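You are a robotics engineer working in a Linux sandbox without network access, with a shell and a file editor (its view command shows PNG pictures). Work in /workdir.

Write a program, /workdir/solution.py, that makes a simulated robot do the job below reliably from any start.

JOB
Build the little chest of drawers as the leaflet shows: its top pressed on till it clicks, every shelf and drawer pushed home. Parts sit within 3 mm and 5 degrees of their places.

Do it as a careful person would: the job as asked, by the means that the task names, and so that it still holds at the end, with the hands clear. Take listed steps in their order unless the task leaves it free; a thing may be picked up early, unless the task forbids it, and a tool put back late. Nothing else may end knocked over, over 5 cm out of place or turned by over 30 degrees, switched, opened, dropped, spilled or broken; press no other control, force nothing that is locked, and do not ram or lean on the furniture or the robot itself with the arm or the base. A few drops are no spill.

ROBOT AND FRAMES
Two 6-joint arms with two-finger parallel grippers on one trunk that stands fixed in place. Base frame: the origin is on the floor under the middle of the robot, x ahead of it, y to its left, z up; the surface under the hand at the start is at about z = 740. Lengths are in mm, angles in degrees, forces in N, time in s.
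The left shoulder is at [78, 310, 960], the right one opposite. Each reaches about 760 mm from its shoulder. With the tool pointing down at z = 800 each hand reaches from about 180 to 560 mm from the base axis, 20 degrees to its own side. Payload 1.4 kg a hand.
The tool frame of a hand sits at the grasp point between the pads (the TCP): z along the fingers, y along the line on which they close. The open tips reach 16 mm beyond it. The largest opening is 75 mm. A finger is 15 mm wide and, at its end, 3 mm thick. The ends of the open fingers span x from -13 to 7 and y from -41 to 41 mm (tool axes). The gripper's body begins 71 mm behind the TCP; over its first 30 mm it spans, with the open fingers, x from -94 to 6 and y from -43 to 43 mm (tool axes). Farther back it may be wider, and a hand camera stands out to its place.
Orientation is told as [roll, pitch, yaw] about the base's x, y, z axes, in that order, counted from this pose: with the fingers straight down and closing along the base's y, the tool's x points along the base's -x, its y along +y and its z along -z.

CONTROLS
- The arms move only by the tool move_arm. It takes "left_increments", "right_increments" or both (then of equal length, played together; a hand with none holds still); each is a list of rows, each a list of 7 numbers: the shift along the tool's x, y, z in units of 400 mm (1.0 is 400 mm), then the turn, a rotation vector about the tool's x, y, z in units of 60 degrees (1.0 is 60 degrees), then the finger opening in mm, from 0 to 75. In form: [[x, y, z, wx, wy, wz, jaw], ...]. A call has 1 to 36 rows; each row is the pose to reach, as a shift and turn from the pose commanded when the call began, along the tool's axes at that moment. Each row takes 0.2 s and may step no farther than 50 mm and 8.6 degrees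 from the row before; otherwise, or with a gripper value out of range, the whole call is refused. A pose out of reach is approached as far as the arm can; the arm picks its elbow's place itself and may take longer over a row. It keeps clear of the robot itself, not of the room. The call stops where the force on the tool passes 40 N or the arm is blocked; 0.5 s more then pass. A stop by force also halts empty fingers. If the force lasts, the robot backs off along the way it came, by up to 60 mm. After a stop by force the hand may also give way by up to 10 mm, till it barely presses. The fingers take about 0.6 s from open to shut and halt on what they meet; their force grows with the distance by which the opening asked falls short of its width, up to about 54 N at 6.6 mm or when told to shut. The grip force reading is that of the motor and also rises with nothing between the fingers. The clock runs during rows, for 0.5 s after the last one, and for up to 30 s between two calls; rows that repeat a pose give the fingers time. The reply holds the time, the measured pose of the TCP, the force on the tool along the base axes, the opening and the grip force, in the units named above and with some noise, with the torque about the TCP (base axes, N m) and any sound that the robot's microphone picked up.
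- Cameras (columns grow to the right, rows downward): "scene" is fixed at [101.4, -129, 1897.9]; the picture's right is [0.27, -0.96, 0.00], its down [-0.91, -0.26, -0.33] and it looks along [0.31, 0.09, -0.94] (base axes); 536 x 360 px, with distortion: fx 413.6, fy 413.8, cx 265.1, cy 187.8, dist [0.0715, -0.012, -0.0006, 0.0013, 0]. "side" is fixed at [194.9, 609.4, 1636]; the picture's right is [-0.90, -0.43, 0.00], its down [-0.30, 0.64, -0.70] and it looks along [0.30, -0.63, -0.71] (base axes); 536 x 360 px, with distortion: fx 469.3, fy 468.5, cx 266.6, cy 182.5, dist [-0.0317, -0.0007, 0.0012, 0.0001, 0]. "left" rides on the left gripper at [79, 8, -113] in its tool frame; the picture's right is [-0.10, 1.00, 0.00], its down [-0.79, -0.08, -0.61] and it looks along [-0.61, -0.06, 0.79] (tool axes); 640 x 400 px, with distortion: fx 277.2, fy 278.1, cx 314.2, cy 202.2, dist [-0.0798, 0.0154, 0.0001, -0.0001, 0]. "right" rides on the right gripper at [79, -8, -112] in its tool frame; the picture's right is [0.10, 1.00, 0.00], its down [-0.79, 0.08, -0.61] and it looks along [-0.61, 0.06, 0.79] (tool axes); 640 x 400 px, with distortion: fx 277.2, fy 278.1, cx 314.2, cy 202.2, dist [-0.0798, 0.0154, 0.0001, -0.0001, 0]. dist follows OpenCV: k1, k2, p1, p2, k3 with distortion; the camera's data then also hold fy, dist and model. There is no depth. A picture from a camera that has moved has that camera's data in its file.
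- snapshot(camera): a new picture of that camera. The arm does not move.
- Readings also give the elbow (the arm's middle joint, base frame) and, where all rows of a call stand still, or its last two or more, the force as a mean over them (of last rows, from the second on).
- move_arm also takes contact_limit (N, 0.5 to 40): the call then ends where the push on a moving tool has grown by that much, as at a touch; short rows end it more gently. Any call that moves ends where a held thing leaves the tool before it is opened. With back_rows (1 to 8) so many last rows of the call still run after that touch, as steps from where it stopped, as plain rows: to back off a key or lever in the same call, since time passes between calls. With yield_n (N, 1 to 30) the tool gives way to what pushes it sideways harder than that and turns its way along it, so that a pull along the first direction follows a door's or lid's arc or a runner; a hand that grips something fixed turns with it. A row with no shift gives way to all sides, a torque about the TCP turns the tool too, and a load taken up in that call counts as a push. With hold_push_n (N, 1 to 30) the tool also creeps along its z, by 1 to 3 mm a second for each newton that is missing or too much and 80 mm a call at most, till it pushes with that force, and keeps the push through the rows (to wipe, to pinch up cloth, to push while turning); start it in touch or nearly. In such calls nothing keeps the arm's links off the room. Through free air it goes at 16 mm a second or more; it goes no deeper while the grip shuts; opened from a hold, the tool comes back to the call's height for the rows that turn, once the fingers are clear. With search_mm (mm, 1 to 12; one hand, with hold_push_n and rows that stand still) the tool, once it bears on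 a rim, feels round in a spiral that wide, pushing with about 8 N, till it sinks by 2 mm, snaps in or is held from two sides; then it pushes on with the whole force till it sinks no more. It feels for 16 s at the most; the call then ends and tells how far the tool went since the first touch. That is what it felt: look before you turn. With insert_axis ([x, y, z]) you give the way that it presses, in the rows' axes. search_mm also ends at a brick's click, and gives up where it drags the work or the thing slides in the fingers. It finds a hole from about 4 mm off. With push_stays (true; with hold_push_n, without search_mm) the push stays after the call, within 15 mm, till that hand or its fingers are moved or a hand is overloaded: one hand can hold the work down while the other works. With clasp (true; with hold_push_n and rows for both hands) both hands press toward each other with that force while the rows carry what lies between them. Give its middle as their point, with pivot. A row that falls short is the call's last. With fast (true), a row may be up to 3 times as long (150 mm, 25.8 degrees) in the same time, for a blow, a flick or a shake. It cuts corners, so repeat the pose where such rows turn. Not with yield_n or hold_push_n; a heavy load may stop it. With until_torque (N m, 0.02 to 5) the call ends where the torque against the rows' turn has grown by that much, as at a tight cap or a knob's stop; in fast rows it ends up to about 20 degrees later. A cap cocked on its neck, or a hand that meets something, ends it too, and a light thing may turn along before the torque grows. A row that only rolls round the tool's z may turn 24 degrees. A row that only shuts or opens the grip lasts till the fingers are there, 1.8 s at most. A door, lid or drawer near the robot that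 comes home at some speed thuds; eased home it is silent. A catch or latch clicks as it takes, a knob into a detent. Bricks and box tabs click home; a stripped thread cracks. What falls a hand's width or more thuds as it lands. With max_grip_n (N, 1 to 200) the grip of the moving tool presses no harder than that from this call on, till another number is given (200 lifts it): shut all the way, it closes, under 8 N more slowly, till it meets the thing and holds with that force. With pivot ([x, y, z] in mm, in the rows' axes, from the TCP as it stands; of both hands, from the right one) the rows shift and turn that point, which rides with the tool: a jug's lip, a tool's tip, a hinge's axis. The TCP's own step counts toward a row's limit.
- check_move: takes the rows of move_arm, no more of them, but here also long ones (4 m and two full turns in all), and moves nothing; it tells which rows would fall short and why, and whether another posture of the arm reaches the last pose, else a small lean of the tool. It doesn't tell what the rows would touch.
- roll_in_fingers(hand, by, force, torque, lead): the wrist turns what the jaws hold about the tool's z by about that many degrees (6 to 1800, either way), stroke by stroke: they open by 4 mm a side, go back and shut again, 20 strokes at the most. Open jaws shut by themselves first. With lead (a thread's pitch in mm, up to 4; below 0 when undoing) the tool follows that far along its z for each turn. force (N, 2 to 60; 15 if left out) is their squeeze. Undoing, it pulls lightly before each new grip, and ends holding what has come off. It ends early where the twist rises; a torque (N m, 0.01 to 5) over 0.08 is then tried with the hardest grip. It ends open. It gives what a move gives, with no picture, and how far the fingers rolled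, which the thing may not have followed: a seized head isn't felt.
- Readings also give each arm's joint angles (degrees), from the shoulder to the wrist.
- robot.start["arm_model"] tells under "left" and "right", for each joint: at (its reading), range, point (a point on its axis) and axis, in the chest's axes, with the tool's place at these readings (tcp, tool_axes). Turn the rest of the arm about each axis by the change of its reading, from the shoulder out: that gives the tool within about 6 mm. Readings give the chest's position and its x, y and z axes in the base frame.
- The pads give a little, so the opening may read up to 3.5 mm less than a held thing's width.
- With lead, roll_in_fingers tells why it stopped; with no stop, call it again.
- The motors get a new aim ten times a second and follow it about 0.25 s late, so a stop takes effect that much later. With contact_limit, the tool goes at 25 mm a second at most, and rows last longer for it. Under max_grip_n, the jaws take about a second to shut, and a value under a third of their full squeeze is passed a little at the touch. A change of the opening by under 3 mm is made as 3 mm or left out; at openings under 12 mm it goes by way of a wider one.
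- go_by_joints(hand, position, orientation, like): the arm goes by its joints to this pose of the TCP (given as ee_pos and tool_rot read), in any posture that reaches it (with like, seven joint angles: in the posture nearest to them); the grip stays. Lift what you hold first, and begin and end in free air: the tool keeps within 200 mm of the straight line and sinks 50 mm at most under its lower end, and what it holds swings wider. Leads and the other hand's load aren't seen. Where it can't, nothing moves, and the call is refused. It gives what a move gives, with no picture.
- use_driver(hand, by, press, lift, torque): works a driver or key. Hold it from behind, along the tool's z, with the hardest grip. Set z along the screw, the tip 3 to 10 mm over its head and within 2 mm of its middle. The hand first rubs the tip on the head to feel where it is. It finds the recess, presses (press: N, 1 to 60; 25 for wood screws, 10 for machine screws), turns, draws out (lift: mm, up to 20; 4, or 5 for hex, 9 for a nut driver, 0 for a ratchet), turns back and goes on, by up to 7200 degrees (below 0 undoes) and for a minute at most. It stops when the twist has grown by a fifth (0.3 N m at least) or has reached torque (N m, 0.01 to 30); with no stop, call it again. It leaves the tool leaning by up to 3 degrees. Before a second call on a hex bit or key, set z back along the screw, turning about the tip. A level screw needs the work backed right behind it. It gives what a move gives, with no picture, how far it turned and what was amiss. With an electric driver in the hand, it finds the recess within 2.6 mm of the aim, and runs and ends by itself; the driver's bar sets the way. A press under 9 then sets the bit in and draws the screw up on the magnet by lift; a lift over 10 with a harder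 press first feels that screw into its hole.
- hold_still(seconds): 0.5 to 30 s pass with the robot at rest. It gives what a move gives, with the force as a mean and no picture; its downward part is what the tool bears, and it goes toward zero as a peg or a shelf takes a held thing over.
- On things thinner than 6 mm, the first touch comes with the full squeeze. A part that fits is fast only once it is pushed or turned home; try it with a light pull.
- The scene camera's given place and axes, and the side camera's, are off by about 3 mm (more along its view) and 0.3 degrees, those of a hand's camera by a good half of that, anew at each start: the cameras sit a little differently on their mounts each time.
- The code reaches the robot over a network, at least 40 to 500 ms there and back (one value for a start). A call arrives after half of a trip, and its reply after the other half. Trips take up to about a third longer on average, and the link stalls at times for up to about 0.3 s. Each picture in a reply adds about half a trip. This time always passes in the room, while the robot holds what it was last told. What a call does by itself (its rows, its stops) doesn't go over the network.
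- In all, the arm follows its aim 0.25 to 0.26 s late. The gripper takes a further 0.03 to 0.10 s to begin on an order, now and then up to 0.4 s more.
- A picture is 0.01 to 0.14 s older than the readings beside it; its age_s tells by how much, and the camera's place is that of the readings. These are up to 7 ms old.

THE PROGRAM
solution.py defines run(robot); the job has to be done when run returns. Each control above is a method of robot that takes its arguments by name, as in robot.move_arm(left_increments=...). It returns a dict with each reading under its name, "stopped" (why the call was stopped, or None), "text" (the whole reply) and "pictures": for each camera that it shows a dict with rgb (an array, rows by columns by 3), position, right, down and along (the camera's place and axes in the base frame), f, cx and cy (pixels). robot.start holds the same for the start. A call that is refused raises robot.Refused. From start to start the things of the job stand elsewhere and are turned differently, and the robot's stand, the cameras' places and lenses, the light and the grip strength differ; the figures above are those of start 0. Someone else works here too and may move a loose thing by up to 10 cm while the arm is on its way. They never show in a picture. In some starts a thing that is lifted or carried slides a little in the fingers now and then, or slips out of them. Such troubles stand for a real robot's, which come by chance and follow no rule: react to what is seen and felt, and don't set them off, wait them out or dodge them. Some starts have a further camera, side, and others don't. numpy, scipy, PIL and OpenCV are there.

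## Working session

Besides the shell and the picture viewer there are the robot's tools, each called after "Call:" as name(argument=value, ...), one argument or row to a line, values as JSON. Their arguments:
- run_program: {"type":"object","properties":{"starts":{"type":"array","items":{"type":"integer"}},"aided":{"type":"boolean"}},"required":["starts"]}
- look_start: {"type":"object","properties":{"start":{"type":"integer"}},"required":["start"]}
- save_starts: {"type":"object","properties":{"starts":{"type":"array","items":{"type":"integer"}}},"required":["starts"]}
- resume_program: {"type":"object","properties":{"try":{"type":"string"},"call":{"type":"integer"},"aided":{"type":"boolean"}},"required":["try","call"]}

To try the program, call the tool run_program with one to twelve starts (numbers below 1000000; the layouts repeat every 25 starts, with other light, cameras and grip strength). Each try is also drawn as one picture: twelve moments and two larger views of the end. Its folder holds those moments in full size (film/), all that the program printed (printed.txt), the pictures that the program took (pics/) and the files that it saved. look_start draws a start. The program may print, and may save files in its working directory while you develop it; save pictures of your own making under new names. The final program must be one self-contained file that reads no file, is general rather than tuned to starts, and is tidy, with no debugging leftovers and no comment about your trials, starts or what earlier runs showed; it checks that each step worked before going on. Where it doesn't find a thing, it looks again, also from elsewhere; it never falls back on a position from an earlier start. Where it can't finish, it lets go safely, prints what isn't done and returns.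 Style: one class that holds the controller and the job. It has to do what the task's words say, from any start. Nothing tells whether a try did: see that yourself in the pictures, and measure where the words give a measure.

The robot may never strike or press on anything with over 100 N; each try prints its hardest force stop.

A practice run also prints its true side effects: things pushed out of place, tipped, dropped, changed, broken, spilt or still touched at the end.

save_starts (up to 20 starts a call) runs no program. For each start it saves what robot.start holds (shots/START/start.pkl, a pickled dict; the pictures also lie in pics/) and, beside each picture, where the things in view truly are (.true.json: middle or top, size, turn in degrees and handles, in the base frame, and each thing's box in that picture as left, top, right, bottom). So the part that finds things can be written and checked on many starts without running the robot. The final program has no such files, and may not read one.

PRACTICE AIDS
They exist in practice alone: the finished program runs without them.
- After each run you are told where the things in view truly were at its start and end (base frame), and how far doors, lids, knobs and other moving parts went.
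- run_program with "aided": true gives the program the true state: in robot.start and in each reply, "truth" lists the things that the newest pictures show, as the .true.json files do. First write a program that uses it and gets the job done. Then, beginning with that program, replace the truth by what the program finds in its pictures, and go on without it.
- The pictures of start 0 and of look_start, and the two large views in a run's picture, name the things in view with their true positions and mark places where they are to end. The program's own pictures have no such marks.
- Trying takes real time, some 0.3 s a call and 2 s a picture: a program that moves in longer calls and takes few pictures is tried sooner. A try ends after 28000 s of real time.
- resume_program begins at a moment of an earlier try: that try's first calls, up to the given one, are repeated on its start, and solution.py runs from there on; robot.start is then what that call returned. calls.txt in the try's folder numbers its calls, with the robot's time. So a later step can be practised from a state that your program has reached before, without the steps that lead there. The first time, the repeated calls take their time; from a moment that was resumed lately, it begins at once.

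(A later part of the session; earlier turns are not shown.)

```bash
cd /workdir && cat s/b_pictures.py s/c_arms.py
```

```text
# ---------------------------------------------------------------- pictures

def camera_pose(picture):
    u, _, vt = np.linalg.svd(np.c_[picture["right"], picture["down"], picture["along"]])
    return pose(u @ vt, picture["position"])


def make_view(name, picture):
    rgb = np.asarray(picture["rgb"], np.float32) / 255
    grey = rgb.mean(2)
    return SimpleNamespace(
        name=name, rgb=rgb, size=np.array(rgb.shape[1::-1]), given=camera_pose(picture),
        channels=np.dstack([grey, .7 * (rgb[..., 0] - rgb[..., 2]), 1.5 * (rgb[..., 1] - grey)]),
        focal=np.array([picture["f"], picture.get("fy", picture["f"])]),
        centre=np.array([picture["cx"], picture["cy"]]), dist=np.array(picture.get("dist", np.zeros(5)), float))


def pixels(view, points):
    """Pixel positions of points in the camera's frame."""
    flat = points[..., :2] / np.maximum(points[..., 2:], 1)
    x, y = flat[..., :1], flat[..., 1:]
    r2 = np.minimum(x * x + y * y, 3)
    k1, k2, p1, p2, k3 = view.dist
    skewed = np.concatenate([2 * p1 * x * y + p2 * (r2 + 2 * x * x), p1 * (r2 + 2 * y * y) + 2 * p2 * x * y], -1)
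    return (flat * (1 + r2 * (k1 + r2 * (k2 + r2 * k3))) + skewed) * view.focal + view.centre


def in_picture(view, points):
    uv = pixels(view, points)
    ahead = (points[..., 2] > 20) & (np.linalg.norm(points[..., :2], axis=-1) < 1.7 * points[..., 2])
    return ahead & (uv > 3).all(-1) & (uv < view.size - 4).all(-1)


def from_above(camera, points):
    """Whether the view of these points is steep enough to make out what lies there."""
    return unit(camera[:3, 3] - points)[..., 2] > .3


def sample(image, uv):
    return cv2.remap(image, uv.astype(np.float32), None, cv2.INTER_LINEAR, borderMode=cv2.BORDER_REPLICATE)


def edge_profiles(view, ends, reach):
    """Contrast across stretches of edge, in half pixels up to reach on either side of them."""
    normal = unit(ends[:, 1] - ends[:, 0]) @ [[0, 1], [-1, 0]]
    offsets = np.arange(-2 * reach - 4, 2 * reach + 5) / 2
    spots = ends[:, :1] + np.linspace(0, 1, 5)[:, None] * (ends[:, 1:] - ends[:, :1])
    grid = spots[:, :, None] + offsets[:, None] * normal[:, None, None]
    values = sample(view.channels, grid.reshape(len(ends), -1, 2)).reshape(len(ends), 5, -1, 3).mean(1)
    slope = np.linalg.norm(gaussian_filter1d(values, 1.4, axis=1, order=1), axis=2) * 2
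    return (slope / (gaussian_filter1d(values[..., 0], 12, axis=1) + .15))[:, 4:-4]


def nearest_peaks(contrast, reach):
    """Offset and trust of the best edge near the middle of each profile."""
    inner = contrast[:, 1:-1]
    offsets = np.arange(inner.shape[1]) / 2 - reach + .5
    peaks = np.where((inner > contrast[:, :-2]) & (inner >= contrast[:, 2:]), inner, 0)
    best = (peaks * np.exp(-.5 * (offsets / (.6 * reach)) ** 2)).argmax(1)
    rows = np.arange(len(best))
    before, height, after = (contrast[rows, best + k] for k in range(3))
    fine = np.clip(.25 * (before - after) / np.minimum(before - 2 * height + after, -1e-6), -.5, .5)
    return offsets[best] + fine, peaks[rows, best] ** 2 / (height ** 2 + .05 ** 2)


def best_shift(contrast, effect, spread, blur, random):
    """Cross-entropy search for the shift whose effect lays most stretches on edges."""
    score = contrast / (contrast + .1)
    score = gaussian_filter1d(score, 2 * blur, axis=1) - gaussian_filter1d(score, 8 * blur + 4, axis=1)
    middle, rows = score.shape[1] // 2, np.arange(len(score))
    mean, covariance = np.zeros(effect.shape[1]), np.eye(effect.shape[1]) * spread ** 2
    for count in (1500, 500, 400, 300, 300, 200):
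        shifts = mean + random.standard_normal((count, len(mean))) @ root(covariance).T
        shifts[0] = mean
        index = np.clip((2 * shifts @ effect.T + middle + .5).astype(int), 0, 2 * middle)
        elite = shifts[np.argsort(.1 * (shifts ** 2).sum(1) - score[rows, index].sum(1))[:25]]
        mean, covariance = elite.mean(0), 1.2 * np.atleast_2d(np.cov(elite.T)) + .03 * covariance
    return mean


def colour_match(rgb, colour):
    """From -1 to 1: how well pixels show the named colour."""
    red, green, blue = np.moveaxis(rgb + .015, -1, 0)
    warm, yellow = (red - green) / (red + green), (green - blue) / (green + blue)
    margin = {"blue": -(warm + yellow) / 2 - .07, "yellow": np.minimum(yellow - .24, .3 - warm), "red": warm - .29,
              "brown": np.minimum(warm - .06, np.minimum(.33 - warm, .3 - yellow)),
              "wood": np.minimum((green - .42) / 2, np.minimum(.16 - warm, .26 - yellow))}[colour]
    return np.clip(margin / .05, -1, 1)


def outline_evidence(view, ends, size):
    """Above zero where the picture has edges all along an outline that is size pixels wide, else below."""
    shifts = np.array(list(product(np.linspace(-size / 12, size / 12, 5), repeat=2)))
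    contrast = edge_profiles(view, (ends + shifts[:, None, None]).reshape(-1, 2, 2), 1).max(1).reshape(len(shifts), -1)
    score = np.average(contrast / (contrast + .05), 1, np.linalg.norm(ends[:, 1] - ends[:, 0], axis=1)).max()
    return np.clip((score - np.clip(.76 - .009 * size, .5, .7)) / .1, -1, 1) * np.clip(size / 15, .5, 2)


def face_template(kind, yaw, step):
    """Edge directions and area of a part's upper face, as seen from above."""
    shape, height = SHAPES[kind], FACE_HEIGHT[kind]
    turn = at(yaw=yaw)
    half = (np.abs(apply(turn, shape.corners)).max(0)[:2] / step + 2).astype(int)
    template = np.zeros((*(2 * half + 1), 3), np.float32)
    for a, b in apply(turn, shape.edges[(np.abs(shape.edges[..., 2] - height) < .1).all(1)]):
        spots = np.linspace(a, b, int(np.linalg.norm(b - a) / step) + 2)[:, :2]
        across = 2 * np.arctan2(b[0] - a[0], a[1] - b[1])
        np.add.at(template, tuple((spots / step + half).round().astype(int).T), (np.cos(across), np.sin(across), 0))
    template /= np.linalg.norm(template, axis=2).sum()
    grid = np.stack(np.meshgrid(*[np.arange(-h, h + 1) * step for h in half], [0], indexing="ij"), -1)[:, :, 0]
    corners = shape.corners[shape.corners[:, 2] == height]
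    beyond = (np.abs(apply(inv(turn), grid)) - corners.max(0))[..., :2].max(-1)
    template[..., 2] = (beyond < 0) / (beyond < 0).sum() * .5
    return template, half


def edge_tensor(channels):
    """The doubled angle of the gradient at each pixel, as a vector that is near unit length on a clear edge."""
    smooth = cv2.GaussianBlur(channels, None, .8)
    first, second = np.gradient(smooth, axis=(0, 1)) / (cv2.blur(smooth[..., 0], (9, 9))[..., None] + .15)
    tensor = np.dstack([(first * first - second * second).sum(2), 2 * (first * second).sum(2)])
    return tensor / (np.linalg.norm(tensor, axis=2, keepdims=True) + .06 ** 2)


SIGHT_LINES = np.array([at(yaw=137.5 * k, pitch=np.arcsin((k + .5) / 200 - 1) / DEG)[:3, 0] for k in range(400)])


@cache
def aspects(kind):
    """What shows of a part along each sight line: 80 stretches of edge, 40 points of its faces, and their area."""
    shape, centre = SHAPES[kind], middle(kind)
    counts = (np.linalg.norm(shape.edges[:, 1] - shape.edges[:, 0], axis=1) / 3).astype(int) + 1
    spots = np.vstack([np.linspace(a, b, 2 * count + 1)[1::2] for (a, b), count in zip(shape.edges, counts)])
    ways = np.repeat((shape.edges[:, 1] - shape.edges[:, 0]) / counts[:, None], counts, 0)
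    screen, found = lattice((-120, 120, -120, 120), 5), []
    for line in SIGHT_LINES:
        eye = centre + 400 * line
        rays = screen @ np.linalg.svd(line[None])[2][1:] - 400 * line
        depth = first_hit(shape, eye, rays, 0)
        seen, hit = np.flatnonzero(first_hit(shape, eye, spots - eye, -.03) > .999), np.flatnonzero(depth < np.inf)
        edge, face = (index[np.linspace(0, len(index) - 1, count).astype(int)] for index, count in ((seen, 80), (hit, 40)))
        found.append((np.vstack([spots[edge], eye + depth[face, None] * rays[face]]) - centre,
                      ways[edge] * len(seen) / 80, 25 * len(hit)))
    return [np.array(column, np.float32) for column in zip(*found)]


def evidence(kind, frames, view, blur):
    """How well the unexplained edges and colours of a view bear out each of these poses of a part's middle."""
    tensor = cv2.GaussianBlur(view.clues[..., :2], None, blur) * max(blur / 1.3, 1)
    tensor /= np.maximum(np.linalg.norm(tensor, axis=2, keepdims=True), 1)
    local = (inv(view.camera) @ frames).astype(np.float32)
    turns, places = local[:, :3, :3].transpose(0, 2, 1), local[:, None, :3, 3]
    line = ((places @ local[:, :3, :3])[:, 0] @ SIGHT_LINES.T).argmin(1)
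    points, ways, areas = (column[line] for column in aspects(kind))
    points = points @ turns + places
    uv = pixels(view, points)
    values = sample(np.dstack([tensor, view.clues[..., 2:]]), uv)
    values *= (in_picture(view, points) & (points[..., 2] < values[..., 3] + 5))[..., None]
    right, down = np.moveaxis(pixels(view, points[:, :80] + ways @ turns) - uv[:, :80], -1, 0)
    length = np.hypot(right, down) + 1e-6
    edges = (values[:, :80, 0] * (right ** 2 - down ** 2) - 2 * values[:, :80, 1] * right * down) / length
    areas = areas * (view.focal[0] / np.linalg.norm(places[:, 0], axis=1)) ** 2
    return (edges - .3 * length * (values[:, :80, 3] > 0)).sum(1) + values[:, 80:, 2].mean(1) * areas / 30


# ---------------------------------------------------------------- kinematics

JOINTS = [0, 1, 3, 4, 5, 6]  # the readings that belong to real joints
BASE, OFFSET, SAG, LASH, SLACK, MOUNT = (slice(a, b) for a, b in
                                         ((0, 5), (5, 11), (11, 17), (17, 23), (23, 29), (29, 35)))
SLACK_SPREAD = np.array([.12, .08, .08, .1, .1, .1]) * DEG
ERROR_SPREAD = np.r_[7, 7, 4, np.array([1, 1, 1, 1.5, 1.5, 2, 2, 2, 0, .05, .1, .4, .8, 0, .2, .04, .04, .04, .1, .1]) * DEG,
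                     SLACK_SPREAD, 1.8, 1.8, 1.8, np.full(3, .2 * DEG)]
STIFFNESS = np.array([80, 80, 80, 10, 10, 10]) * 1000.  # N mm per radian
FRICTION = np.array([.28, .8, .75, .6, .5, .38]) * DEG  # how far each joint trails its command
TREMORS = FRICTION * list(product([1], *[(1, -1)] * 5))  # swings that free all joints


def forward(arm, joints):
    """Tool pose, and a point and the direction of each joint's axis. Takes stacks of joint angles too."""
    angles = (joints - arm.zero)[..., None, None]
    steps = np.eye(4) + np.sin(angles) * arm.screws + (1 - np.cos(angles)) * (arm.screws @ arm.screws)
    frames = [steps[..., 0, :, :]]
    for i in range(1, 6):
        frames.append(frames[-1] @ steps[..., i, :, :])
    lines = np.stack(frames, -3) @ arm.lines
    return frames[-1] @ arm.rest, lines[..., :3, 0], lines[..., :3, 1]


def inverse(arm, goals, seed, rounds=12):
    """Joint angles for a stack of tool poses, and by how many mm each is missed."""
    joints = np.array(np.broadcast_to(seed, (len(goals), 6)))
    for _ in range(rounds):
        tools, points, axes = forward(arm, joints)
        turn = rotvec(goals[:, :3, :3] @ tools[:, :3, :3].transpose(0, 2, 1))
        error = np.c_[goals[:, :3, 3] - tools[:, :3, 3], 200 * turn]
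        miss = np.linalg.norm(error, axis=1)
        if miss.max() < .01:
            break
        effect = np.concatenate([np.cross(axes, tools[:, None, :3, 3] - points), 200 * axes], -1)
        step = np.linalg.solve(effect @ effect.transpose(0, 2, 1) + 30 * np.eye(6), effect @ error[..., None])[..., 0]
        step *= np.minimum(1, .5 / (np.abs(step).max(1, keepdims=True) + 1e-9))
        joints = np.clip(joints + step, *arm.limits)
    return joints, miss


def load_middle(arm):
    return apply(arm.load.local, (arm.load.shape.low + arm.load.shape.high) / 2)


def gravity_torques(arm, joints):
    """Roughly the torque in N m that the arm's weight puts on each joint."""
    tool, points, axes = forward(arm, joints)
    weights = ((points[2], 8, 2), (points[3], 7, 3), (points[4], 4, 4), (apply(tool, (-44, 0, -110)), 9, 6))
    if arm.load:
        weights += ((apply(tool, load_middle(arm)), WEIGHTS[arm.load.kind], 6),)
    return sum((np.cross(place - points, (0, 0, -newtons / 1000)) * axes).sum(1) * (np.arange(6) < carriers)
               for place, newtons, carriers in weights)


def bend(arm, joints, force, point):
    """By how much the soft joints must be led ahead for a point of the tool to exert a force."""
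    tool, points, axes = forward(arm, joints)
    return np.cross(axes, apply(tool, point) - points) @ force / STIFFNESS


def base_error(arm):
    shoulder = pose(place=arm.lines[0, :3, 0])
    return shoulder @ twisted(np.r_[arm.errors[BASE], 0]) @ inv(shoulder)


def joint_errors(arm, joints):
    errors = arm.errors
    return errors[OFFSET] + errors[SAG] * gravity_torques(arm, joints) + errors[LASH] * arm.backlash + errors[SLACK]


def body_gap(arm, joints):
    """For each row of joint angles, how far the hand's camera stays off the robot's stand and the arm's shoulder."""
    eye = (forward(arm, joints)[0] @ pose(place=EYE))[:, :3, 3]
    return np.minimum(np.maximum(eye[:, 0] - 185, eye[:, 2] - 895),
                      np.maximum(np.linalg.norm(eye[:, :2] - arm.lines[0, :2, 0], axis=1) - 105, eye[:, 2] - 1060))


def read_pose(reply, hand):
    roll, pitch, yaw = reply[hand + "_tool_rot"]
    return tool_at(*reply[hand + "_ee_pos"], yaw, -pitch, roll)


class ChestBuilder:
    """The controller and the job."""

    def __init__(self, robot):
        self.robot = robot
        self.random = np.random.default_rng(0)
        self.covariance = np.zeros((0, 0))
        self.heard, self.mishaps = "", 0
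        self.left, self.right = self.arms = [self.make_arm(hand) for hand in HANDS]
        self.scene = SimpleNamespace(parent=None, local=camera_pose(robot.start["pictures"]["scene"]),
                                     block=self.add_state([3, 3, 5, *[.3 * DEG] * 3]))
        self.things = []
        self.board = self.add_thing("board", "brown")
        self.plinth, self.top = self.add_thing("plinth"), self.add_thing("top")
        self.uprights = [self.add_thing(kind) for kind in UPRIGHTS]
        self.back = self.add_thing("back", None)
        self.shelves = [self.add_thing("shelf") for _ in range(4)]
        self.drawers = [self.add_thing("drawer", colour) for colour in ("blue", "yellow", "red") for _ in range(2)]

    # ------------------------------------------------------------ arms

    def make_arm(self, hand):
        start = self.robot.start
        model = start["arm_model"][hand]
        chest = np.array(start["chest position"]).round()
        points, axes = np.array(model["point"])[JOINTS] + chest, unit(np.array(model["axis"])[JOINTS])
        screws = np.zeros((6, 4, 4))
        screws[:, :3, :3], screws[:, :3, 3] = [skew(axis) for axis in axes], np.cross(points, axes)
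        u, _, vt = np.linalg.svd(np.array(model["tool_axes"]).T)
        zero, tool = np.array(model["at"])[JOINTS] * DEG, read_pose(start, hand)
        return SimpleNamespace(
            hand=hand, side=1 if hand == "left" else -1, zero=zero, screws=screws,
            lines=np.stack([np.c_[points, np.ones(6)], np.c_[axes, np.zeros(6)]], -1),
            rest=pose(u @ vt, model["tcp"] + chest), limits=np.array(model["range"])[JOINTS].T * DEG,
            mount=inv(tool) @ camera_pose(start["pictures"][hand]), joints=zero.copy(), command=zero.copy(),
            commanded=tool, in_step=False, lead=np.zeros(6), bias=np.zeros(6), backlash=np.zeros(6), tremor=TREMORS[12],
            errors=np.zeros(len(ERROR_SPREAD)), block=self.add_state(ERROR_SPREAD),
            haven=None, focus=np.zeros(3), jaw=75., opening=75., width=0., gap=start[hand + "_finger_gap"], load=None)

    def tool(self, arm, joints=None):
        """The true pose of the tool, as well as it is known."""
        joints = arm.joints if joints is None else joints
        return base_error(arm) @ forward(arm, joints + joint_errors(arm, joints))[0]

    def solve(self, arm, goals):
        """The joint readings at which the tool truly takes these poses, and the misses."""
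        goals = inv(base_error(arm)) @ np.array(goals)
        outward = goals[:, :2, 3] - arm.lines[0, :2, 0]
        seeds = np.tile(np.array([0, 10, 100, 40, 90, 0]) * DEG, (len(goals), 1))
        seeds[:, 0] = -np.arctan2(outward[:, 1], outward[:, 0])
        joints, miss = inverse(arm, goals, seeds, 25)
        return joints - joint_errors(arm, joints[len(joints) // 2]), miss

    def reach_margin(self, arm, goals):
        """Degrees by which each pose stays off the joints' limits, a straight elbow and the robot's body."""
        joints, miss = self.solve(arm, goals)
        margins = np.minimum(joints - arm.limits[0], arm.limits[1] - joints) / DEG
        margins[:, 2] = np.minimum(margins[:, 2], (joints[:, 2] / DEG - 26) / 2)
        return np.where(miss < 1, np.minimum(margins.min(1), body_gap(arm, joints) / 2), -10 - miss)

    def sense(self, arm, reading):
        """Takes in a tool pose as read. The more the arm has moved, the less is known of its slack."""
        joints = inverse(arm, reading[None], arm.joints)[0][0]
        step = joints - arm.joints
        arm.joints, arm.backlash = joints, np.clip(arm.backlash + step / (.18 * DEG), -1, 1)
        travel = np.abs(step).max() / DEG
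        keep = np.exp(-travel / 25)
        slack = np.arange(arm.block.start, arm.block.stop)[SLACK]
        arm.errors[SLACK] *= keep
        self.covariance[slack] *= keep
        self.covariance[:, slack] *= keep
        self.covariance[slack, slack] += (1 - keep ** 2 + .08 * np.clip(travel - .1, 0, 1)) * SLACK_SPREAD ** 2

    def take(self, arm, reply):
        self.sense(arm, read_pose(reply, arm.hand))
        for each in self.arms:
            each.gap = reply[each.hand + "_finger_gap"]

    def send(self, arm, commands):
        """Plays joint commands as rows of tool poses."""
        poses, last = [], arm.commanded
        for goal in forward(arm, np.array(commands))[0]:
            distance, angle = apart(last, goal)
            count = int(max(distance / 46, angle / 7.5)) + 1
            poses += [between(last, goal, k / count) for k in range(1, count + 1)]
            last = goal
        for first in range(0, len(poses), 36):
            steps = [inv(arm.commanded) @ goal for goal in poses[first:first + 36]]
            rows = [np.r_[s[:3, 3] / 400, rotvec(s[:3, :3]) / DEG / 60, arm.jaw].tolist() for s in steps]
            reply = self.robot.move_arm(**{arm.hand + "_increments": rows})
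            arm.commanded = poses[first:first + 36][-1]
            self.take(arm, reply)
            self.heard += "".join(line for line in reply["text"].splitlines() if line.startswith("heard"))
            short = "out of reach" in reply["text"]
            halted = reply["stopped"] or (short and apart(arm.commanded, read_pose(reply, arm.hand))[0] > 15)
            for reset in self.arms if reply["stopped"] else [arm] * short:
                reset.command, reset.commanded, reset.in_step = reset.joints.copy(), forward(reset, reset.joints)[0], False
            for each in self.arms:
                gone = each.gap < 1.2 or (each is arm and "left the tool" in str(reply["stopped"]))
                if each.load and (gone or abs(each.gap - each.width) > 2.5):
                    self.lose(each)
            if halted:
                raise RuntimeError(f"the {arm.hand} arm was stopped")
            if short:
                return
        arm.command = np.array(commands[-1])

    def lose(self, arm):
        """A thing has left its grip. It may have fallen, or be caught in the fingers in some other way."""
        thing, slid = arm.load, arm.gap > 1.2 and abs(arm.gap - arm.width) < 1.5
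        if slid and thing.kind not in FACE_HEIGHT:
            raise RuntimeError(f"the {thing.kind} has slid in the fingers")
        arm.width = arm.gap
        thing.known, thing.fallen = False, True
        if arm.gap < 1.2:
            arm.load = None
            self.put(thing, None, self.place(thing), 0, 0)
        raise RuntimeError(f"the {thing.kind} slipped")

    def get_in_step(self, arm):
        """Rows are relative, so after a stop the commanded pose is set anew, once the hand is in free air."""
        if arm.in_step or self.clearance(self.moving_points(arm), self.tool(arm)[None])[0] < 20:
            return
        goal = forward(arm, arm.joints)[0]
        angles = Rotation.from_matrix(goal[:3, :3] @ np.diag([-1, 1, -1])).as_euler("xyz", degrees=True)
        command = arm.joints.copy()
        try:
            reply = self.robot.go_by_joints(hand=arm.hand, position=goal[:3, 3].tolist(), orientation=angles.tolist(),
                                            like=np.insert(command / DEG, 2, 0).tolist())
        except self.robot.Refused:
            return
        arm.command, arm.commanded, arm.in_step, arm.bias = command, goal, not reply["stopped"], np.zeros(6)
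        self.take(arm, reply)

    def follow(self, arm, path, tremor=None, push=None):
        """Leads the joints along a path, ahead of what friction and the load hold back.

        A tremor (a size for each row) keeps the joints from sticking. A push (a force for each row)
        is exerted at the point that the hand works with.
        """
        last, commands = arm.joints, []
        for row, joints in enumerate(path):
            if tremor is None:
                arm.lead = np.clip(arm.lead + 8 * (joints - last), -FRICTION, FRICTION)
            else:
                arm.lead = arm.tremor * tremor[row] * (-1) ** (len(path) - row)
            commands.append(joints + arm.bias + arm.lead)
            if arm.load:
                commands[-1] += bend(arm, joints, (0, 0, WEIGHTS[arm.load.kind]), load_middle(arm))
            if push is not None:
                commands[-1] += bend(arm, joints, push[row], arm.focus)
            last = joints
        self.send(arm, commands)
        if tremor is not None and max(tremor) > 0:
            arm.backlash = np.zeros(6)

    def work_with(self, arm, point, way=np.zeros(3)):
        """Sets the point of the tool that works, and picks the tremor that moves it least, or mainly along a way."""
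        tool, points, axes = forward(arm, arm.joints)
        swings = TREMORS @ np.cross(axes, apply(tool, point) - points)
        arm.focus, arm.tremor = point, TREMORS[np.linalg.norm(swings - .7 * np.outer(swings @ way, way), axis=1).argmin()]

    def joint_path(self, arm, tools):
        joints, miss = inverse(arm, inv(base_error(arm)) @ np.array(tools), arm.joints, 25)
        if miss[-1] > 8:
            raise RuntimeError(f"a pose is out of the {arm.hand} arm's reach")
        return [q - joint_errors(arm, q) for q in joints]

    def move(self, arm, *goals, step=35):
        """Moves the tool in straight lines through true poses, easing in and out."""
        corners = [self.tool(arm), *goals]
        lengths = [max(distance / step, angle / 6) + 1e-6 for distance, angle in map(apart, corners, corners[1:])]
        tools = []
        for start, end, length in zip(corners, goals, lengths):
            tools += [between(start, end, share) for share in eased(int(1.25 * length) + 1)]
        self.follow(arm, self.joint_path(arm, tools + tools[-1:]))

    def settle(self, arm, goal, within, tries):
        """In free air, goes to a pose with a fading tremor till the working point is within so many mm of its aim."""
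        for _ in range(tries):
            start = self.tool(arm)
            count = int(max(apart(start, goal)) / 8) + 1
            path = self.joint_path(arm, [between(start, goal, min(k / count, 1)) for k in range(1, count + 11)])
            self.follow(arm, path, np.r_[np.full(count, 1.5), np.linspace(2.1, .7, 9), 0])
            tool = self.tool(arm)
            if apart(tool, goal)[0] > 18:
                raise RuntimeError(f"something holds the {arm.hand} arm up")
            arm.bias = np.clip(arm.bias + .6 * (path[-1] - arm.joints), -1.2 * DEG, 1.2 * DEG)
            if np.hypot(np.linalg.norm(apply(tool, arm.focus) - apply(goal, arm.focus)), apart(tool, goal)[1]) < within:
                break

    def set_jaw(self, arm, jaw, rows=4):
        arm.jaw = float(jaw)
        self.send(arm, [arm.command] * rows)
```

```bash
cd /workdir && head -c 29000 s/d_seeing.py
```

```text
    # ------------------------------------------------------------ the filter

    def add_state(self, spread):
        first = len(self.covariance)
        self.covariance = np.pad(self.covariance, (0, len(spread)))
        self.covariance[first:, first:] = np.diag(np.square(spread))
        return slice(first, first + len(spread))

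    def add_thing(self, kind, colour="wood"):
        thing = SimpleNamespace(kind=kind, colour=colour, shape=SHAPES[kind], parent=None, local=np.eye(4),
                                block=self.add_state(np.zeros(6)), known=False, firm=False, guided=False, fallen=False,
                                shown=0, support=0, knob=0)
        self.things.append(thing)
        return thing

    def place(self, node):
        """The pose of a thing, a tool or the fixed camera in the base frame."""
        if node is None:
            return np.eye(4)
        return self.tool(node) if hasattr(node, "hand") else self.place(node.parent) @ node.local

    def sensitivity(self, node):
        """How the filter's states move a thing or tool, as a twist in the base frame."""
        result = np.zeros((6, len(self.covariance)))
        if hasattr(node, "hand"):
            _, points, axes = forward(node, node.joints + joint_errors(node, node.joints))
            turns = adjoint(base_error(node)) @ np.c_[np.cross(points, axes), axes].T
            result[:, node.block] = np.c_[adjoint(pose(place=node.lines[0, :3, 0]))[:, :5], turns,
                                          turns * gravity_torques(node, node.joints), turns * node.backlash, turns,
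                                          np.zeros((6, 6))]
        elif node is not None:
            result[:, node.block] = adjoint(self.place(node))
            result += self.sensitivity(node.parent)
        return result

    def camera(self, name):
        """The true pose of a camera and its sensitivity."""
        if name == "scene":
            return self.place(self.scene), self.sensitivity(self.scene)
        arm = self.arms[HANDS.index(name)]
        frame, effect = self.tool(arm) @ arm.mount @ twisted(arm.errors[MOUNT]), self.sensitivity(arm)
        effect[:, arm.block][:, MOUNT] = adjoint(frame)
        return frame, effect

    def shift(self, change):
        for arm in self.arms:
            arm.errors = arm.errors + change[arm.block]
        for node in (self.scene, *self.things):
            node.local = node.local @ twisted(change[node.block])

    def belief(self):
        return ([arm.errors.copy() for arm in self.arms], [node.local for node in (self.scene, *self.things)],
                self.covariance.copy())

    def restore(self, belief):
        for arm, errors in zip(self.arms, belief[0]):
            arm.errors = errors.copy()
        for node, local in zip((self.scene, *self.things), belief[1]):
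            node.local = local
        self.covariance = belief[2].copy()

    def loosen(self, thing, shift, turn, axes=np.eye(4)):
        """Allows that a thing has moved by about so many mm and degrees, along axes given in its own frame."""
        spread = adjoint(axes) * np.r_[np.ones(3) * shift, np.ones(3) * turn * DEG]
        self.covariance[thing.block, thing.block] += spread @ spread.T

    def let_move(self, thing, shift, turn):
        """A held thing may slide in the plane of the pads, any other one on its support."""
        if holder(thing):
            self.loosen(thing, shift * np.array([1, .1, 1]), turn * np.array([.2, 1, .2]), inv(thing.local))
        else:
            self.loosen(thing, shift * np.array([1, 1, .05]), turn * np.array([.05, .05, 1]),
                        pose(self.place(thing)[:3, :3].T))

    def put(self, thing, parent, local, shift, turn):
        thing.parent, thing.local, thing.known, thing.guided = parent, local, not thing.fallen, False
        self.covariance[thing.block] = self.covariance[:, thing.block] = 0
        self.loosen(thing, shift, turn)

    def doubt(self, frame, effect):
        """The spread in mm of points around a frame."""
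        local = adjoint(inv(frame)) @ effect * np.array([1, 1, 1, 60, 60, 60])[:, None]
        return np.sqrt(np.trace(local @ self.covariance @ local.T))

    # ------------------------------------------------------------ seeing

    def tracked(self):
        return [thing for thing in self.things if thing.known and getattr(thing.parent, "known", True)]

    def solids(self, view, without=None):
        """Shape, pose and margin of all that can hide something."""
        found = [(thing.shape, self.place(thing), -.03) for thing in self.tracked() if thing is not without]
        for arm in self.arms:
            tool = self.tool(arm)
            found += [(HAND_BODY, tool, 2), *[(FINGER, tool @ frame, 1.5) for frame in finger_frames(arm.gap)]]
            if view.name != arm.hand:
                found += [(LINK, at(*centre), 0) for centre in self.arm_balls(arm, arm.joints)[:6]]
        return found

    def unhidden(self, eye, points, solids):
        rays, clear = points.reshape(-1, 3) - eye, np.ones(points[..., 0].size, bool)
        ends = 1 - .3 / np.linalg.norm(rays, axis=1)
        for shape, frame, margin in solids:
            clear[clear] = first_hit(shape, apply(inv(frame), eye), rays[clear] @ frame[:3, :3], margin) > ends[clear]
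        return clear.reshape(points.shape[:-1])

    def stretches(self, view, group):
        """Short visible stretches of the things' edges, and how the states move them across the picture."""
        camera, camera_effect = self.camera(view.name)
        edges = np.vstack([apply(inv(camera) @ self.place(thing), thing.shape.edges) for thing in group])
        owners = np.repeat(np.arange(len(group)), [len(thing.shape.edges) for thing in group])
        length = np.minimum(np.linalg.norm(np.diff(pixels(view, edges), axis=1)[:, 0], axis=1) / 9, 50)
        counts = np.where(length > .4, np.maximum(length.round(), 1), 0).astype(int)
        edge = np.repeat(np.arange(len(edges)), counts)
        rank = np.arange(len(edge)) - np.repeat(np.cumsum(counts) - counts, counts)
        share = (rank[:, None] + (.12, .88)) / counts[edge, None]
        depth = np.maximum(edges[edge, :, 2], 40)
        share = (share * depth[:, :1] / (share * depth[:, :1] + (1 - share) * depth[:, 1:]))[..., None]
        ends = edges[edge, :1] * (1 - share) + edges[edge, 1:] * share
        seen = in_picture(view, ends).all(1)
        seen[seen] = self.unhidden(camera[:3, 3], apply(camera, ends[seen]), self.solids(view)).all(1)
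        edge, ends = edge[seen], ends[seen]
        uv, middle = pixels(view, ends), ends.mean(1)
        normal = unit(uv[:, 1] - uv[:, 0]) @ [[0, 1], [-1, 0]]
        nudged = pixels(view, middle[:, None] + .05 * camera[:3, :3]) - pixels(view, middle)[:, None]
        slope = (nudged * normal[:, None]).sum(2) / .05
        rows = np.c_[slope, np.cross(apply(camera, middle), slope)]
        effect = np.zeros((len(edge), len(self.covariance)))
        variance = (.35 ** 2 + .2 ** 2 * (slope ** 2).sum(1)) * np.maximum(np.bincount(edge)[edge] / 3, 1)
        for number, thing in enumerate(group):
            mine = owners[edge] == number
            effect[mine] = rows[mine] @ (self.sensitivity(thing) - camera_effect)
            if getattr(thing.parent, "hand", None) == view.name:
                variance[mine] *= 3  # the same view again and again
        return SimpleNamespace(uv=uv, owner=owners[edge], effect=effect, variance=variance)

    def update(self, view, group):
        """Fits a group of things to a picture. Gives the share of edges that fit, or None if too few show."""
        factor = root(self.covariance)
        total, spread = np.zeros(len(factor)), 1.3
        seen = self.stretches(view, group)
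        while len(seen.uv) >= 10:
            effect = seen.effect @ factor
            wander = spread * np.percentile(np.linalg.norm(effect, axis=1), 80)
            if wander < 1.2:
                break
            _, sizes, ways = np.linalg.svd(effect, full_matrices=False)
            ways = ways[:int(np.clip((spread * sizes > .5 * np.sqrt(len(effect))).sum(), 1, 7))]
            contrast = edge_profiles(view, seen.uv, int(min(3 * wander + 3, 50)))
            step = best_shift(contrast, effect @ ways.T, spread, np.clip(wander / 5, .5, 3), self.random) @ ways
            self.shift(factor @ step)
            total, spread = total + step, spread * .3
            seen = self.stretches(view, group)
        for reach in (3, 2):
            if reach == 2:
                seen = self.stretches(view, group)
            if len(seen.uv) < 10:
                return None
            effect, step = seen.effect @ factor, np.zeros(len(factor))
            offsets, trust = nearest_peaks(edge_profiles(view, seen.uv, reach), reach)
            for scale in (.5, .35, .3, .3):
                weights = trust / (1 + ((offsets - effect @ step) / (scale * reach)) ** 2) ** 2 / seen.variance
                information = np.eye(len(factor)) + effect.T @ (effect * weights[:, None])
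                step = np.linalg.solve(information, effect.T @ (weights * offsets) - total)
            self.shift(factor @ step)
            total = total + step
        self.covariance = factor @ np.linalg.solve(information, factor.T)
        fits = trust * np.exp(-(offsets - effect @ step) ** 2)
        for number, thing in enumerate(group):
            mine = seen.owner == number
            thing.shown, thing.support = mine.sum(), fits[mine].sum() / max(mine.sum(), 1)
        return fits.mean()

    def fit(self, view, group, enough=.35, tries=2):
        """Keeps the best of a few updates if enough edges bear it out."""
        before, results = self.belief(), []
        for _ in range(tries):
            support = self.update(view, group)
            if support is not None:
                results.append((support, self.belief(), [(thing.shown, thing.support) for thing in group]))
            self.restore(before)
            if support is None or support > enough + .2:
                break
        support, after, marks = max(results, key=lambda result: result[0], default=(0, before, [(0, 0)] * len(group)))
        for thing, mark in zip(group, marks):
            thing.shown, thing.support = mark
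        if support > enough:
            self.restore(after)
        return support > enough

    def snapshot(self, name):
        view = make_view(name, self.robot.snapshot(camera=name)["pictures"][name])
        if name in HANDS:
            arm = self.arms[HANDS.index(name)]
            self.sense(arm, view.given @ inv(arm.mount))
        return view

    def family(self, thing):
        return [thing] + [other for other in self.things if other.parent is thing and other.known]

    def look(self, arm):
        """Takes a picture and fits first the things that are known best, then the others one by one."""
        view, known = self.snapshot(arm.hand), self.tracked()
        for thing in self.things:
            thing.shown = thing.support = 0
        limit = max(1.5, self.doubt(*self.camera(arm.hand)))
        for thing in known:
            if holder(thing):
                self.let_move(thing, .2, .25)
            elif thing is not self.board:
                self.loosen(thing, .04, .03)
            thing.firm = self.doubt(self.place(thing), self.sensitivity(thing) - self.sensitivity(thing.parent)) < limit
        firm = [thing for thing in known if thing.firm and getattr(thing.parent, "firm", True)]
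        view.trusted = self.fit(view, firm, tries=2 + 2 * (limit > 8)) or limit < 4
        if view.trusted:
            for thing in known:
                if not thing.firm:
                    self.fit(view, [thing] + [child for child in self.family(thing) if child.firm and child is not thing])
            for thing in known:
                if thing is not self.board and not hasattr(thing.parent, "kind") and not thing.guided:
                    self.check(view, thing)
                if thing.kind == "drawer" and thing.known and not thing.parent and thing.shown > 25:
                    self.find_knob(view, thing)
        return view

    def colours(self, view, thing, points):
        """The colours at the visible ones of these points of a thing."""
        camera = self.camera(view.name)[0]
        points = apply(self.place(thing), points)
        local = apply(inv(camera), points)
        seen = in_picture(view, local) & self.unhidden(camera[:3, 3], points, self.solids(view))
        return sample(view.rgb, pixels(view, local[None]))[0, seen]

    def agreement(self, thing):
        """How many stretches of edge the last fit showed of a thing and its parts, and the share that fitted."""
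        shown = sum(member.shown for member in self.family(thing))
        return shown, sum(member.shown * member.support for member in self.family(thing)) / max(shown, 1)

    def check(self, view, thing):
        """Follows a thing that fits badly: first near its old place, then farther off or slid in the fingers."""
        shown, support = self.agreement(thing)
        camera, frame = self.camera(view.name)[0], self.place(thing)
        if holder(thing):
            across = abs(unit(frame[:3, 3] - camera[:3, 3]) @ self.tool(thing.parent)[:3, 1])
            in_sight = thing.kind in FACE_HEIGHT or across > .4
        else:
            in_sight = len(self.family(thing)) > 1 or from_above(camera, frame[:3, 3])
        if shown <= 20 or support >= .5 or not in_sight or any(other.fallen for other in self.things):
            return
        before, results = self.belief(), []
        for scale, slid in ((1, False), (3, False), (1, True))[:2 + (bool(holder(thing)) and support < .4)]:
            if slid:
                thing.local = inv(self.tool(thing.parent)) @ self.slid_pose(thing, view)
            self.let_move(thing, 3 * scale, 2.5 * scale)
            if self.fit(view, self.family(thing), max(support + .15, .42), 3):
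                results.append((np.prod(self.agreement(thing)), self.belief()))
            self.restore(before)
            if results and (support >= .4 or not holder(thing)):
                break
        fitting, belief = max(results, key=lambda result: result[0], default=(0, before))
        if fitting > (1.2 * shown * support + 5) * bool(holder(thing)):
            self.restore(belief)
        elif support < .25 and not holder(thing):
            thing.known = False
            self.search(view, thing)

    def find_knob(self, view, drawer):
        """Weighs at which end of a drawer the knob's outline shows, and turns the drawer's frame to suit."""
        camera, frame = self.camera(view.name)[0], self.place(drawer)
        solids = self.solids(view, drawer) + [(DRAWER_BOX, frame, 0)]
        for sign in (1, -1):
            points = apply(frame, KNOB * (sign, 1, 1))
            local = apply(inv(camera), points)
            if in_picture(view, local).all():
                uv = pixels(view, local)
                hull = ConvexHull(uv).vertices
                ring = np.c_[hull, np.roll(hull, -1)]
                ring = ring[self.unhidden(camera[:3, 3], points[ring], solids).all(1)]
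                if len(ring) >= 7:
                    drawer.knob += sign * outline_evidence(view, uv[ring], np.ptp(uv, axis=0).max())
        if drawer.knob < 0:
            self.put(drawer, drawer.parent, drawer.local @ at(yaw=180), (1, 1, .5), 1)
        drawer.knob = min(abs(drawer.knob), 3)

    def candidates(self, view, kind, colour, centre, span, level, yaws, step=2.):
        """Likely poses of a part that stands on this level, found in a plan view of its upper face."""
        camera = self.camera(view.name)[0]
        xs, ys = (np.arange(c - s, c + s, step) for c, s in zip(centre, span))
        grid = np.stack(np.meshgrid(xs, ys, [level + FACE_HEIGHT[kind]], indexing="ij"), -1)[:, :, 0]
        local = apply(inv(camera), grid)
        solids = [] if kind == "board" else self.solids(view)
        clear = self.unhidden(camera[:3, 3], grid[::3, ::3] - (0, 0, 1), solids).repeat(3, 0).repeat(3, 1)
        valid = in_picture(view, local) & clear[:len(xs), :len(ys)] & from_above(camera, grid)
        uv = pixels(view, local)
        tensor = cv2.GaussianBlur(edge_tensor(sample(view.channels, uv)), None, .8)
        maps = (np.dstack([tensor, colour_match(sample(view.rgb, uv), colour)]) * valid[..., None]).astype(np.float32)
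        scores = []
        for yaw in yaws:
            template, (high, wide) = face_template(kind, yaw, step)
            padded = np.pad(maps, ((high, high), (wide, wide), (0, 0)))
            scores.append(cv2.matchTemplate(padded, template, cv2.TM_CCORR))
        scores, found = np.array(scores), []
        for _ in range(5):
            k, i, j = np.unravel_index(scores.argmax(), scores.shape)
            found.append((scores[k, i, j], at(xs[i], ys[j], level, yaws[k])))
            scores[:, max(i - 5, 0):i + 6, max(j - 5, 0):j + 6] = -1
        return found

    def guesses(self, view, thing):
        """Level poses that a lost thing may have: near its last place, or anywhere on the board if it has had none."""
        last = thing.local
        if thing is self.plinth and len(self.family(thing)) > 1:
            shifts = sorted(product(range(-100, 101, 25), repeat=2), key=np.linalg.norm)[:57]
            marked = self.top if self.top.parent is thing else thing
            seat = np.eye(4) if marked is thing else marked.local
            found = self.candidates(view, marked.kind, marked.colour, last[:2, 3], (200, 200),
                                    BOARD_TOP + seat[2, 3], heading(last) + np.arange(-88, 90, 4))
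            return [(frame @ inv(seat), 3) for _, frame in found] + [(last @ at(*shift), 9) for shift in shifts]
        if thing.kind not in FACE_HEIGHT:
            return [(last, 3), (last, 8)]
        if last[2, 3]:
            centre, span, level, guesses = last[:2, 3], (200, 200), last[2, 3], [(last, 2)]
        else:
            centre, span, guesses = self.board.local[:2, 3], (260, 540), []
            level = BOARD_TOP + RAIL_HEIGHT * (thing.kind == "shelf")
        return guesses + [(frame, 2.5) for score, frame in
                          self.candidates(view, thing.kind, thing.colour, centre, span, level, np.arange(-90, 90, 4))
                          if score > .5 and not self.overlaps(thing, frame)
                          and self.clearance(SKINS[thing.kind], frame[None], self.things, 9)[0] > 0]

    def search(self, view, thing):
        """Looks for a lost thing that stands level anywhere around the board."""
        if thing.fallen:
            return False
        before, results = self.belief(), []
        for frame, spread in self.guesses(view, thing):
            self.put(thing, None, frame, .3, .2)
            self.let_move(thing, spread, min(spread, 6))
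            if self.fit(view, self.family(thing), .42) and self.handle_agrees(view, thing):
                shown, support = self.agreement(thing)
                if shown > 15 * min(len(self.family(thing)), 4):
                    results.append((support, self.belief()))
            thing.known = False
            self.restore(before)
        if results:
            self.restore(max(results, key=lambda result: result[0])[1])
            thing.known, thing.knob = True, 0
            self.loosen(thing, 1, 1)
            self.let_move(thing, 2, 2)
            if thing.kind == "drawer":
                self.find_knob(view, thing)
        return thing.known

    def handle_agrees(self, view, thing):
        """The top and the plinth look alike but for the top's dark handle."""
        if thing.kind not in HANDLE_SPOTS or len(self.family(thing)) > 1:
            return True
        height = FACE_HEIGHT[thing.kind]
        handle = self.colours(view, thing, HANDLE_SPOTS[thing.kind])
        face = self.colours(view, thing, box(-55, 55, -45, 45, height, height))
        return min(len(handle), len(face)) > 3 and (handle[:, 1].mean() < .85 * face[:, 1].mean()) == (thing is self.top)

    def overlaps(self, thing, frame):
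        points = apply(frame, self.random.uniform(thing.shape.low, thing.shape.high, (60, 3)))
        for other in self.things:
            if other.known and other is not thing and other is not self.board and other.parent is not thing:
                local = apply(inv(self.place(other)), points)
                if ((local > other.shape.low) & (local < other.shape.high)).all(1).mean() > .15:
                    return True
        return False

    def search_all(self, view):
        missed = set()
        for thing in self.things:
            if not (thing.known or thing.fallen or (thing.kind, thing.colour) in missed or self.search(view, thing)):
                missed.add((thing.kind, thing.colour))

    def with_clues(self, view, thing):
        """Adds to a view its edges and a thing's colour where the other things don't explain them, and their depth."""
        view.camera = camera = self.camera(view.name)[0]
        grid = np.stack(np.meshgrid(*[np.arange(.5, size, 2) for size in view.size]), -1)
        flat = cv2.undistortPoints(((grid - view.centre) / view.focal).reshape(-1, 1, 2), np.eye(3), view.dist)
        rays = np.c_[flat[:, 0], np.ones(len(flat))] @ camera[:3, :3].T
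        depths = np.array([np.full(len(rays), 5000.)] + [
            first_hit(shape, apply(inv(frame), camera[:3, 3]), rays @ frame[:3, :3], margin)
            for shape, frame, margin in self.solids(view, thing)])
        surfaces = 2 * depths.argmin(0) + (camera[2, 3] + depths.min(0) * rays[:, 2] > BOARD_TOP + 5)
        depth, surfaces = (image.reshape(grid.shape[:2]).repeat(2, 0).repeat(2, 1) for image in (depths.min(0), surfaces))
        colour = colour_match(view.rgb, thing.colour) if thing.colour else np.zeros(depth.shape)
        alike = np.isin(surfaces, [surface for surface in np.unique(surfaces) if (colour[surfaces == surface] > 0).mean() > .6])
        colour[(cv2.dilate((alike | (surfaces < 2)).astype(np.uint8), np.ones((5, 5))) > 0) & (colour > 0)] = 0
        ends = self.stretches(view, [other for other in self.tracked() if other is not thing]).uv
        fresh = np.ones(depth.shape, np.uint8)
        cv2.polylines(fresh, (ends + .2 * (ends - ends[:, ::-1])).round().astype(np.int32), False, 0, 3)
        view.clues = np.dstack([edge_tensor(view.channels) * fresh[..., None], colour, depth]).astype(np.float32)
        return view

    def climb(self, kind, views, frames, vary):
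        """The pose that the views bear out best. Guesses at a part's middle climb side by side; the worst drop out."""
        broods = frames[:, None]
        for blur, kept in zip(np.geomspace(7, .7, 16), np.geomspace(len(frames) / 60, 4, 16).astype(int)):
            scores = sum(evidence(kind, broods.reshape(-1, 4, 4), view, blur) for view in views).reshape(broods.shape[:2])
            best = broods[np.arange(len(broods)), scores.argmax(1)][np.argsort(-scores.max(1))[:kept]]
            broods = vary(best.repeat(min(len(frames) // 4 // kept, 200), 0), blur).reshape(kept, -1, 4, 4)
            broods[:, 0] = best
        return best[0] @ at(*-middle(kind))

    def slid_pose(self, thing, view):
        """Where a view shows a held thing that may have slid anywhere between the pads."""
        tool, centre = self.tool(thing.parent), at(*middle(thing.kind))

        def vary(frames, size):
            return tool @ jostled(inv(tool) @ frames, (1.2 * size, 0, 1.2 * size), (0, size, 0), self.random)

        frames = vary(np.array([self.place(thing) @ centre] * 6000), 25)
        pads = np.linalg.solve(frames @ inv(centre), tool @ (0, 0, 8, 1))[:, :3]
        beyond = np.maximum(thing.shape.low - pads, pads - thing.shape.high).max(1)
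        return self.climb(thing.kind, [self.with_clues(view, thing)], frames[np.argsort(beyond)[:3000]], vary)

    def fallen_pose(self, thing, views, centre):
        """Where the views show a thing that lies anyhow on the others, around a centre."""
        above = np.r_[centre, 1e5]
        rays = np.c_[np.array(list(product(range(-300, 301, 3), repeat=2))), np.full(201 ** 2, BOARD_TOP - 9 - 1e5)]
        shares = np.min([first_hit(other.shape, apply(inv(self.place(other)), above), rays @ self.place(other)[:3, :3], -1)
                         for other in self.tracked()], 0, initial=1)
        ground = (1e5 + shares * rays[:, 2] + 1).reshape(201, 201)

        def vary(frames, size):
            frames = jostled(frames, 1.2 * size, 1.5 * min(size, 15), self.random)
            frames[::5] = frames[::5] @ FLIPS[self.random.integers(4, size=len(frames[::5]))]
            if size > 1.6:
                points = (SKINS[thing.kind] - middle(thing.kind)) @ frames[:, :3, :3].transpose(0, 2, 1)
                cells = np.clip((points[..., :2] + frames[:, None, :2, 3] - centre) / 3 + 100.5, 0, 200).astype(int)
                frames[:, 2, 3] = (ground[cells[..., 0], cells[..., 1]] - points[..., 2]).max(1)
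            return frames

        frames = np.array([at(*centre, yaw=yaw) for yaw in range(0, 360, 3)] * 100)
        frames = frames @ RESTS[self.random.choice(6, len(frames), p=(.35, .15, .15, .15, .1, .1))]
        frames[::4] = pose(thing.local[:3, :3], np.r_[centre, 0])
        return self.climb(thing.kind, views, vary(frames, 50), vary)

    def find_board(self):
        """Finds the parts board and what lies on it in the fixed camera's picture."""
        view = self.snapshot("scene")
        self.covariance[self.scene.block, self.scene.block] *= 1e-4
        before, results = self.belief(), []
        kit = [self.board, *self.uprights, self.back]
        for _, frame in self.candidates(view, "board", "brown", (450, -150), (400, 750), BOARD_TOP,
                                        np.arange(-15, 16, 1.5), 4.):
            self.restore(before)
            self.put(self.board, None, frame, (6, 6, 0), (0, 0, 1))
            for thing in kit[1:]:
                self.put(thing, self.board, RACK_SLOTS[thing.kind], 0, 0)
            self.fit(view, kit, 0)
            results.append((self.board.support, self.belief()))
        support, belief = max(results, key=lambda result: result[0])
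        self.restore(belief)
        if support < .3:
            raise RuntimeError("the parts board was not found")
        self.put(self.board, None, self.board.local, 0, 0)
        self.loosen(self.scene, 1, .1)
        for thing in self.uprights:
            self.loosen(thing, .3, .3)
        self.loosen(self.back, (.5, 1.5, .5), (.5, 3, .5))
        self.search_all(view)
```

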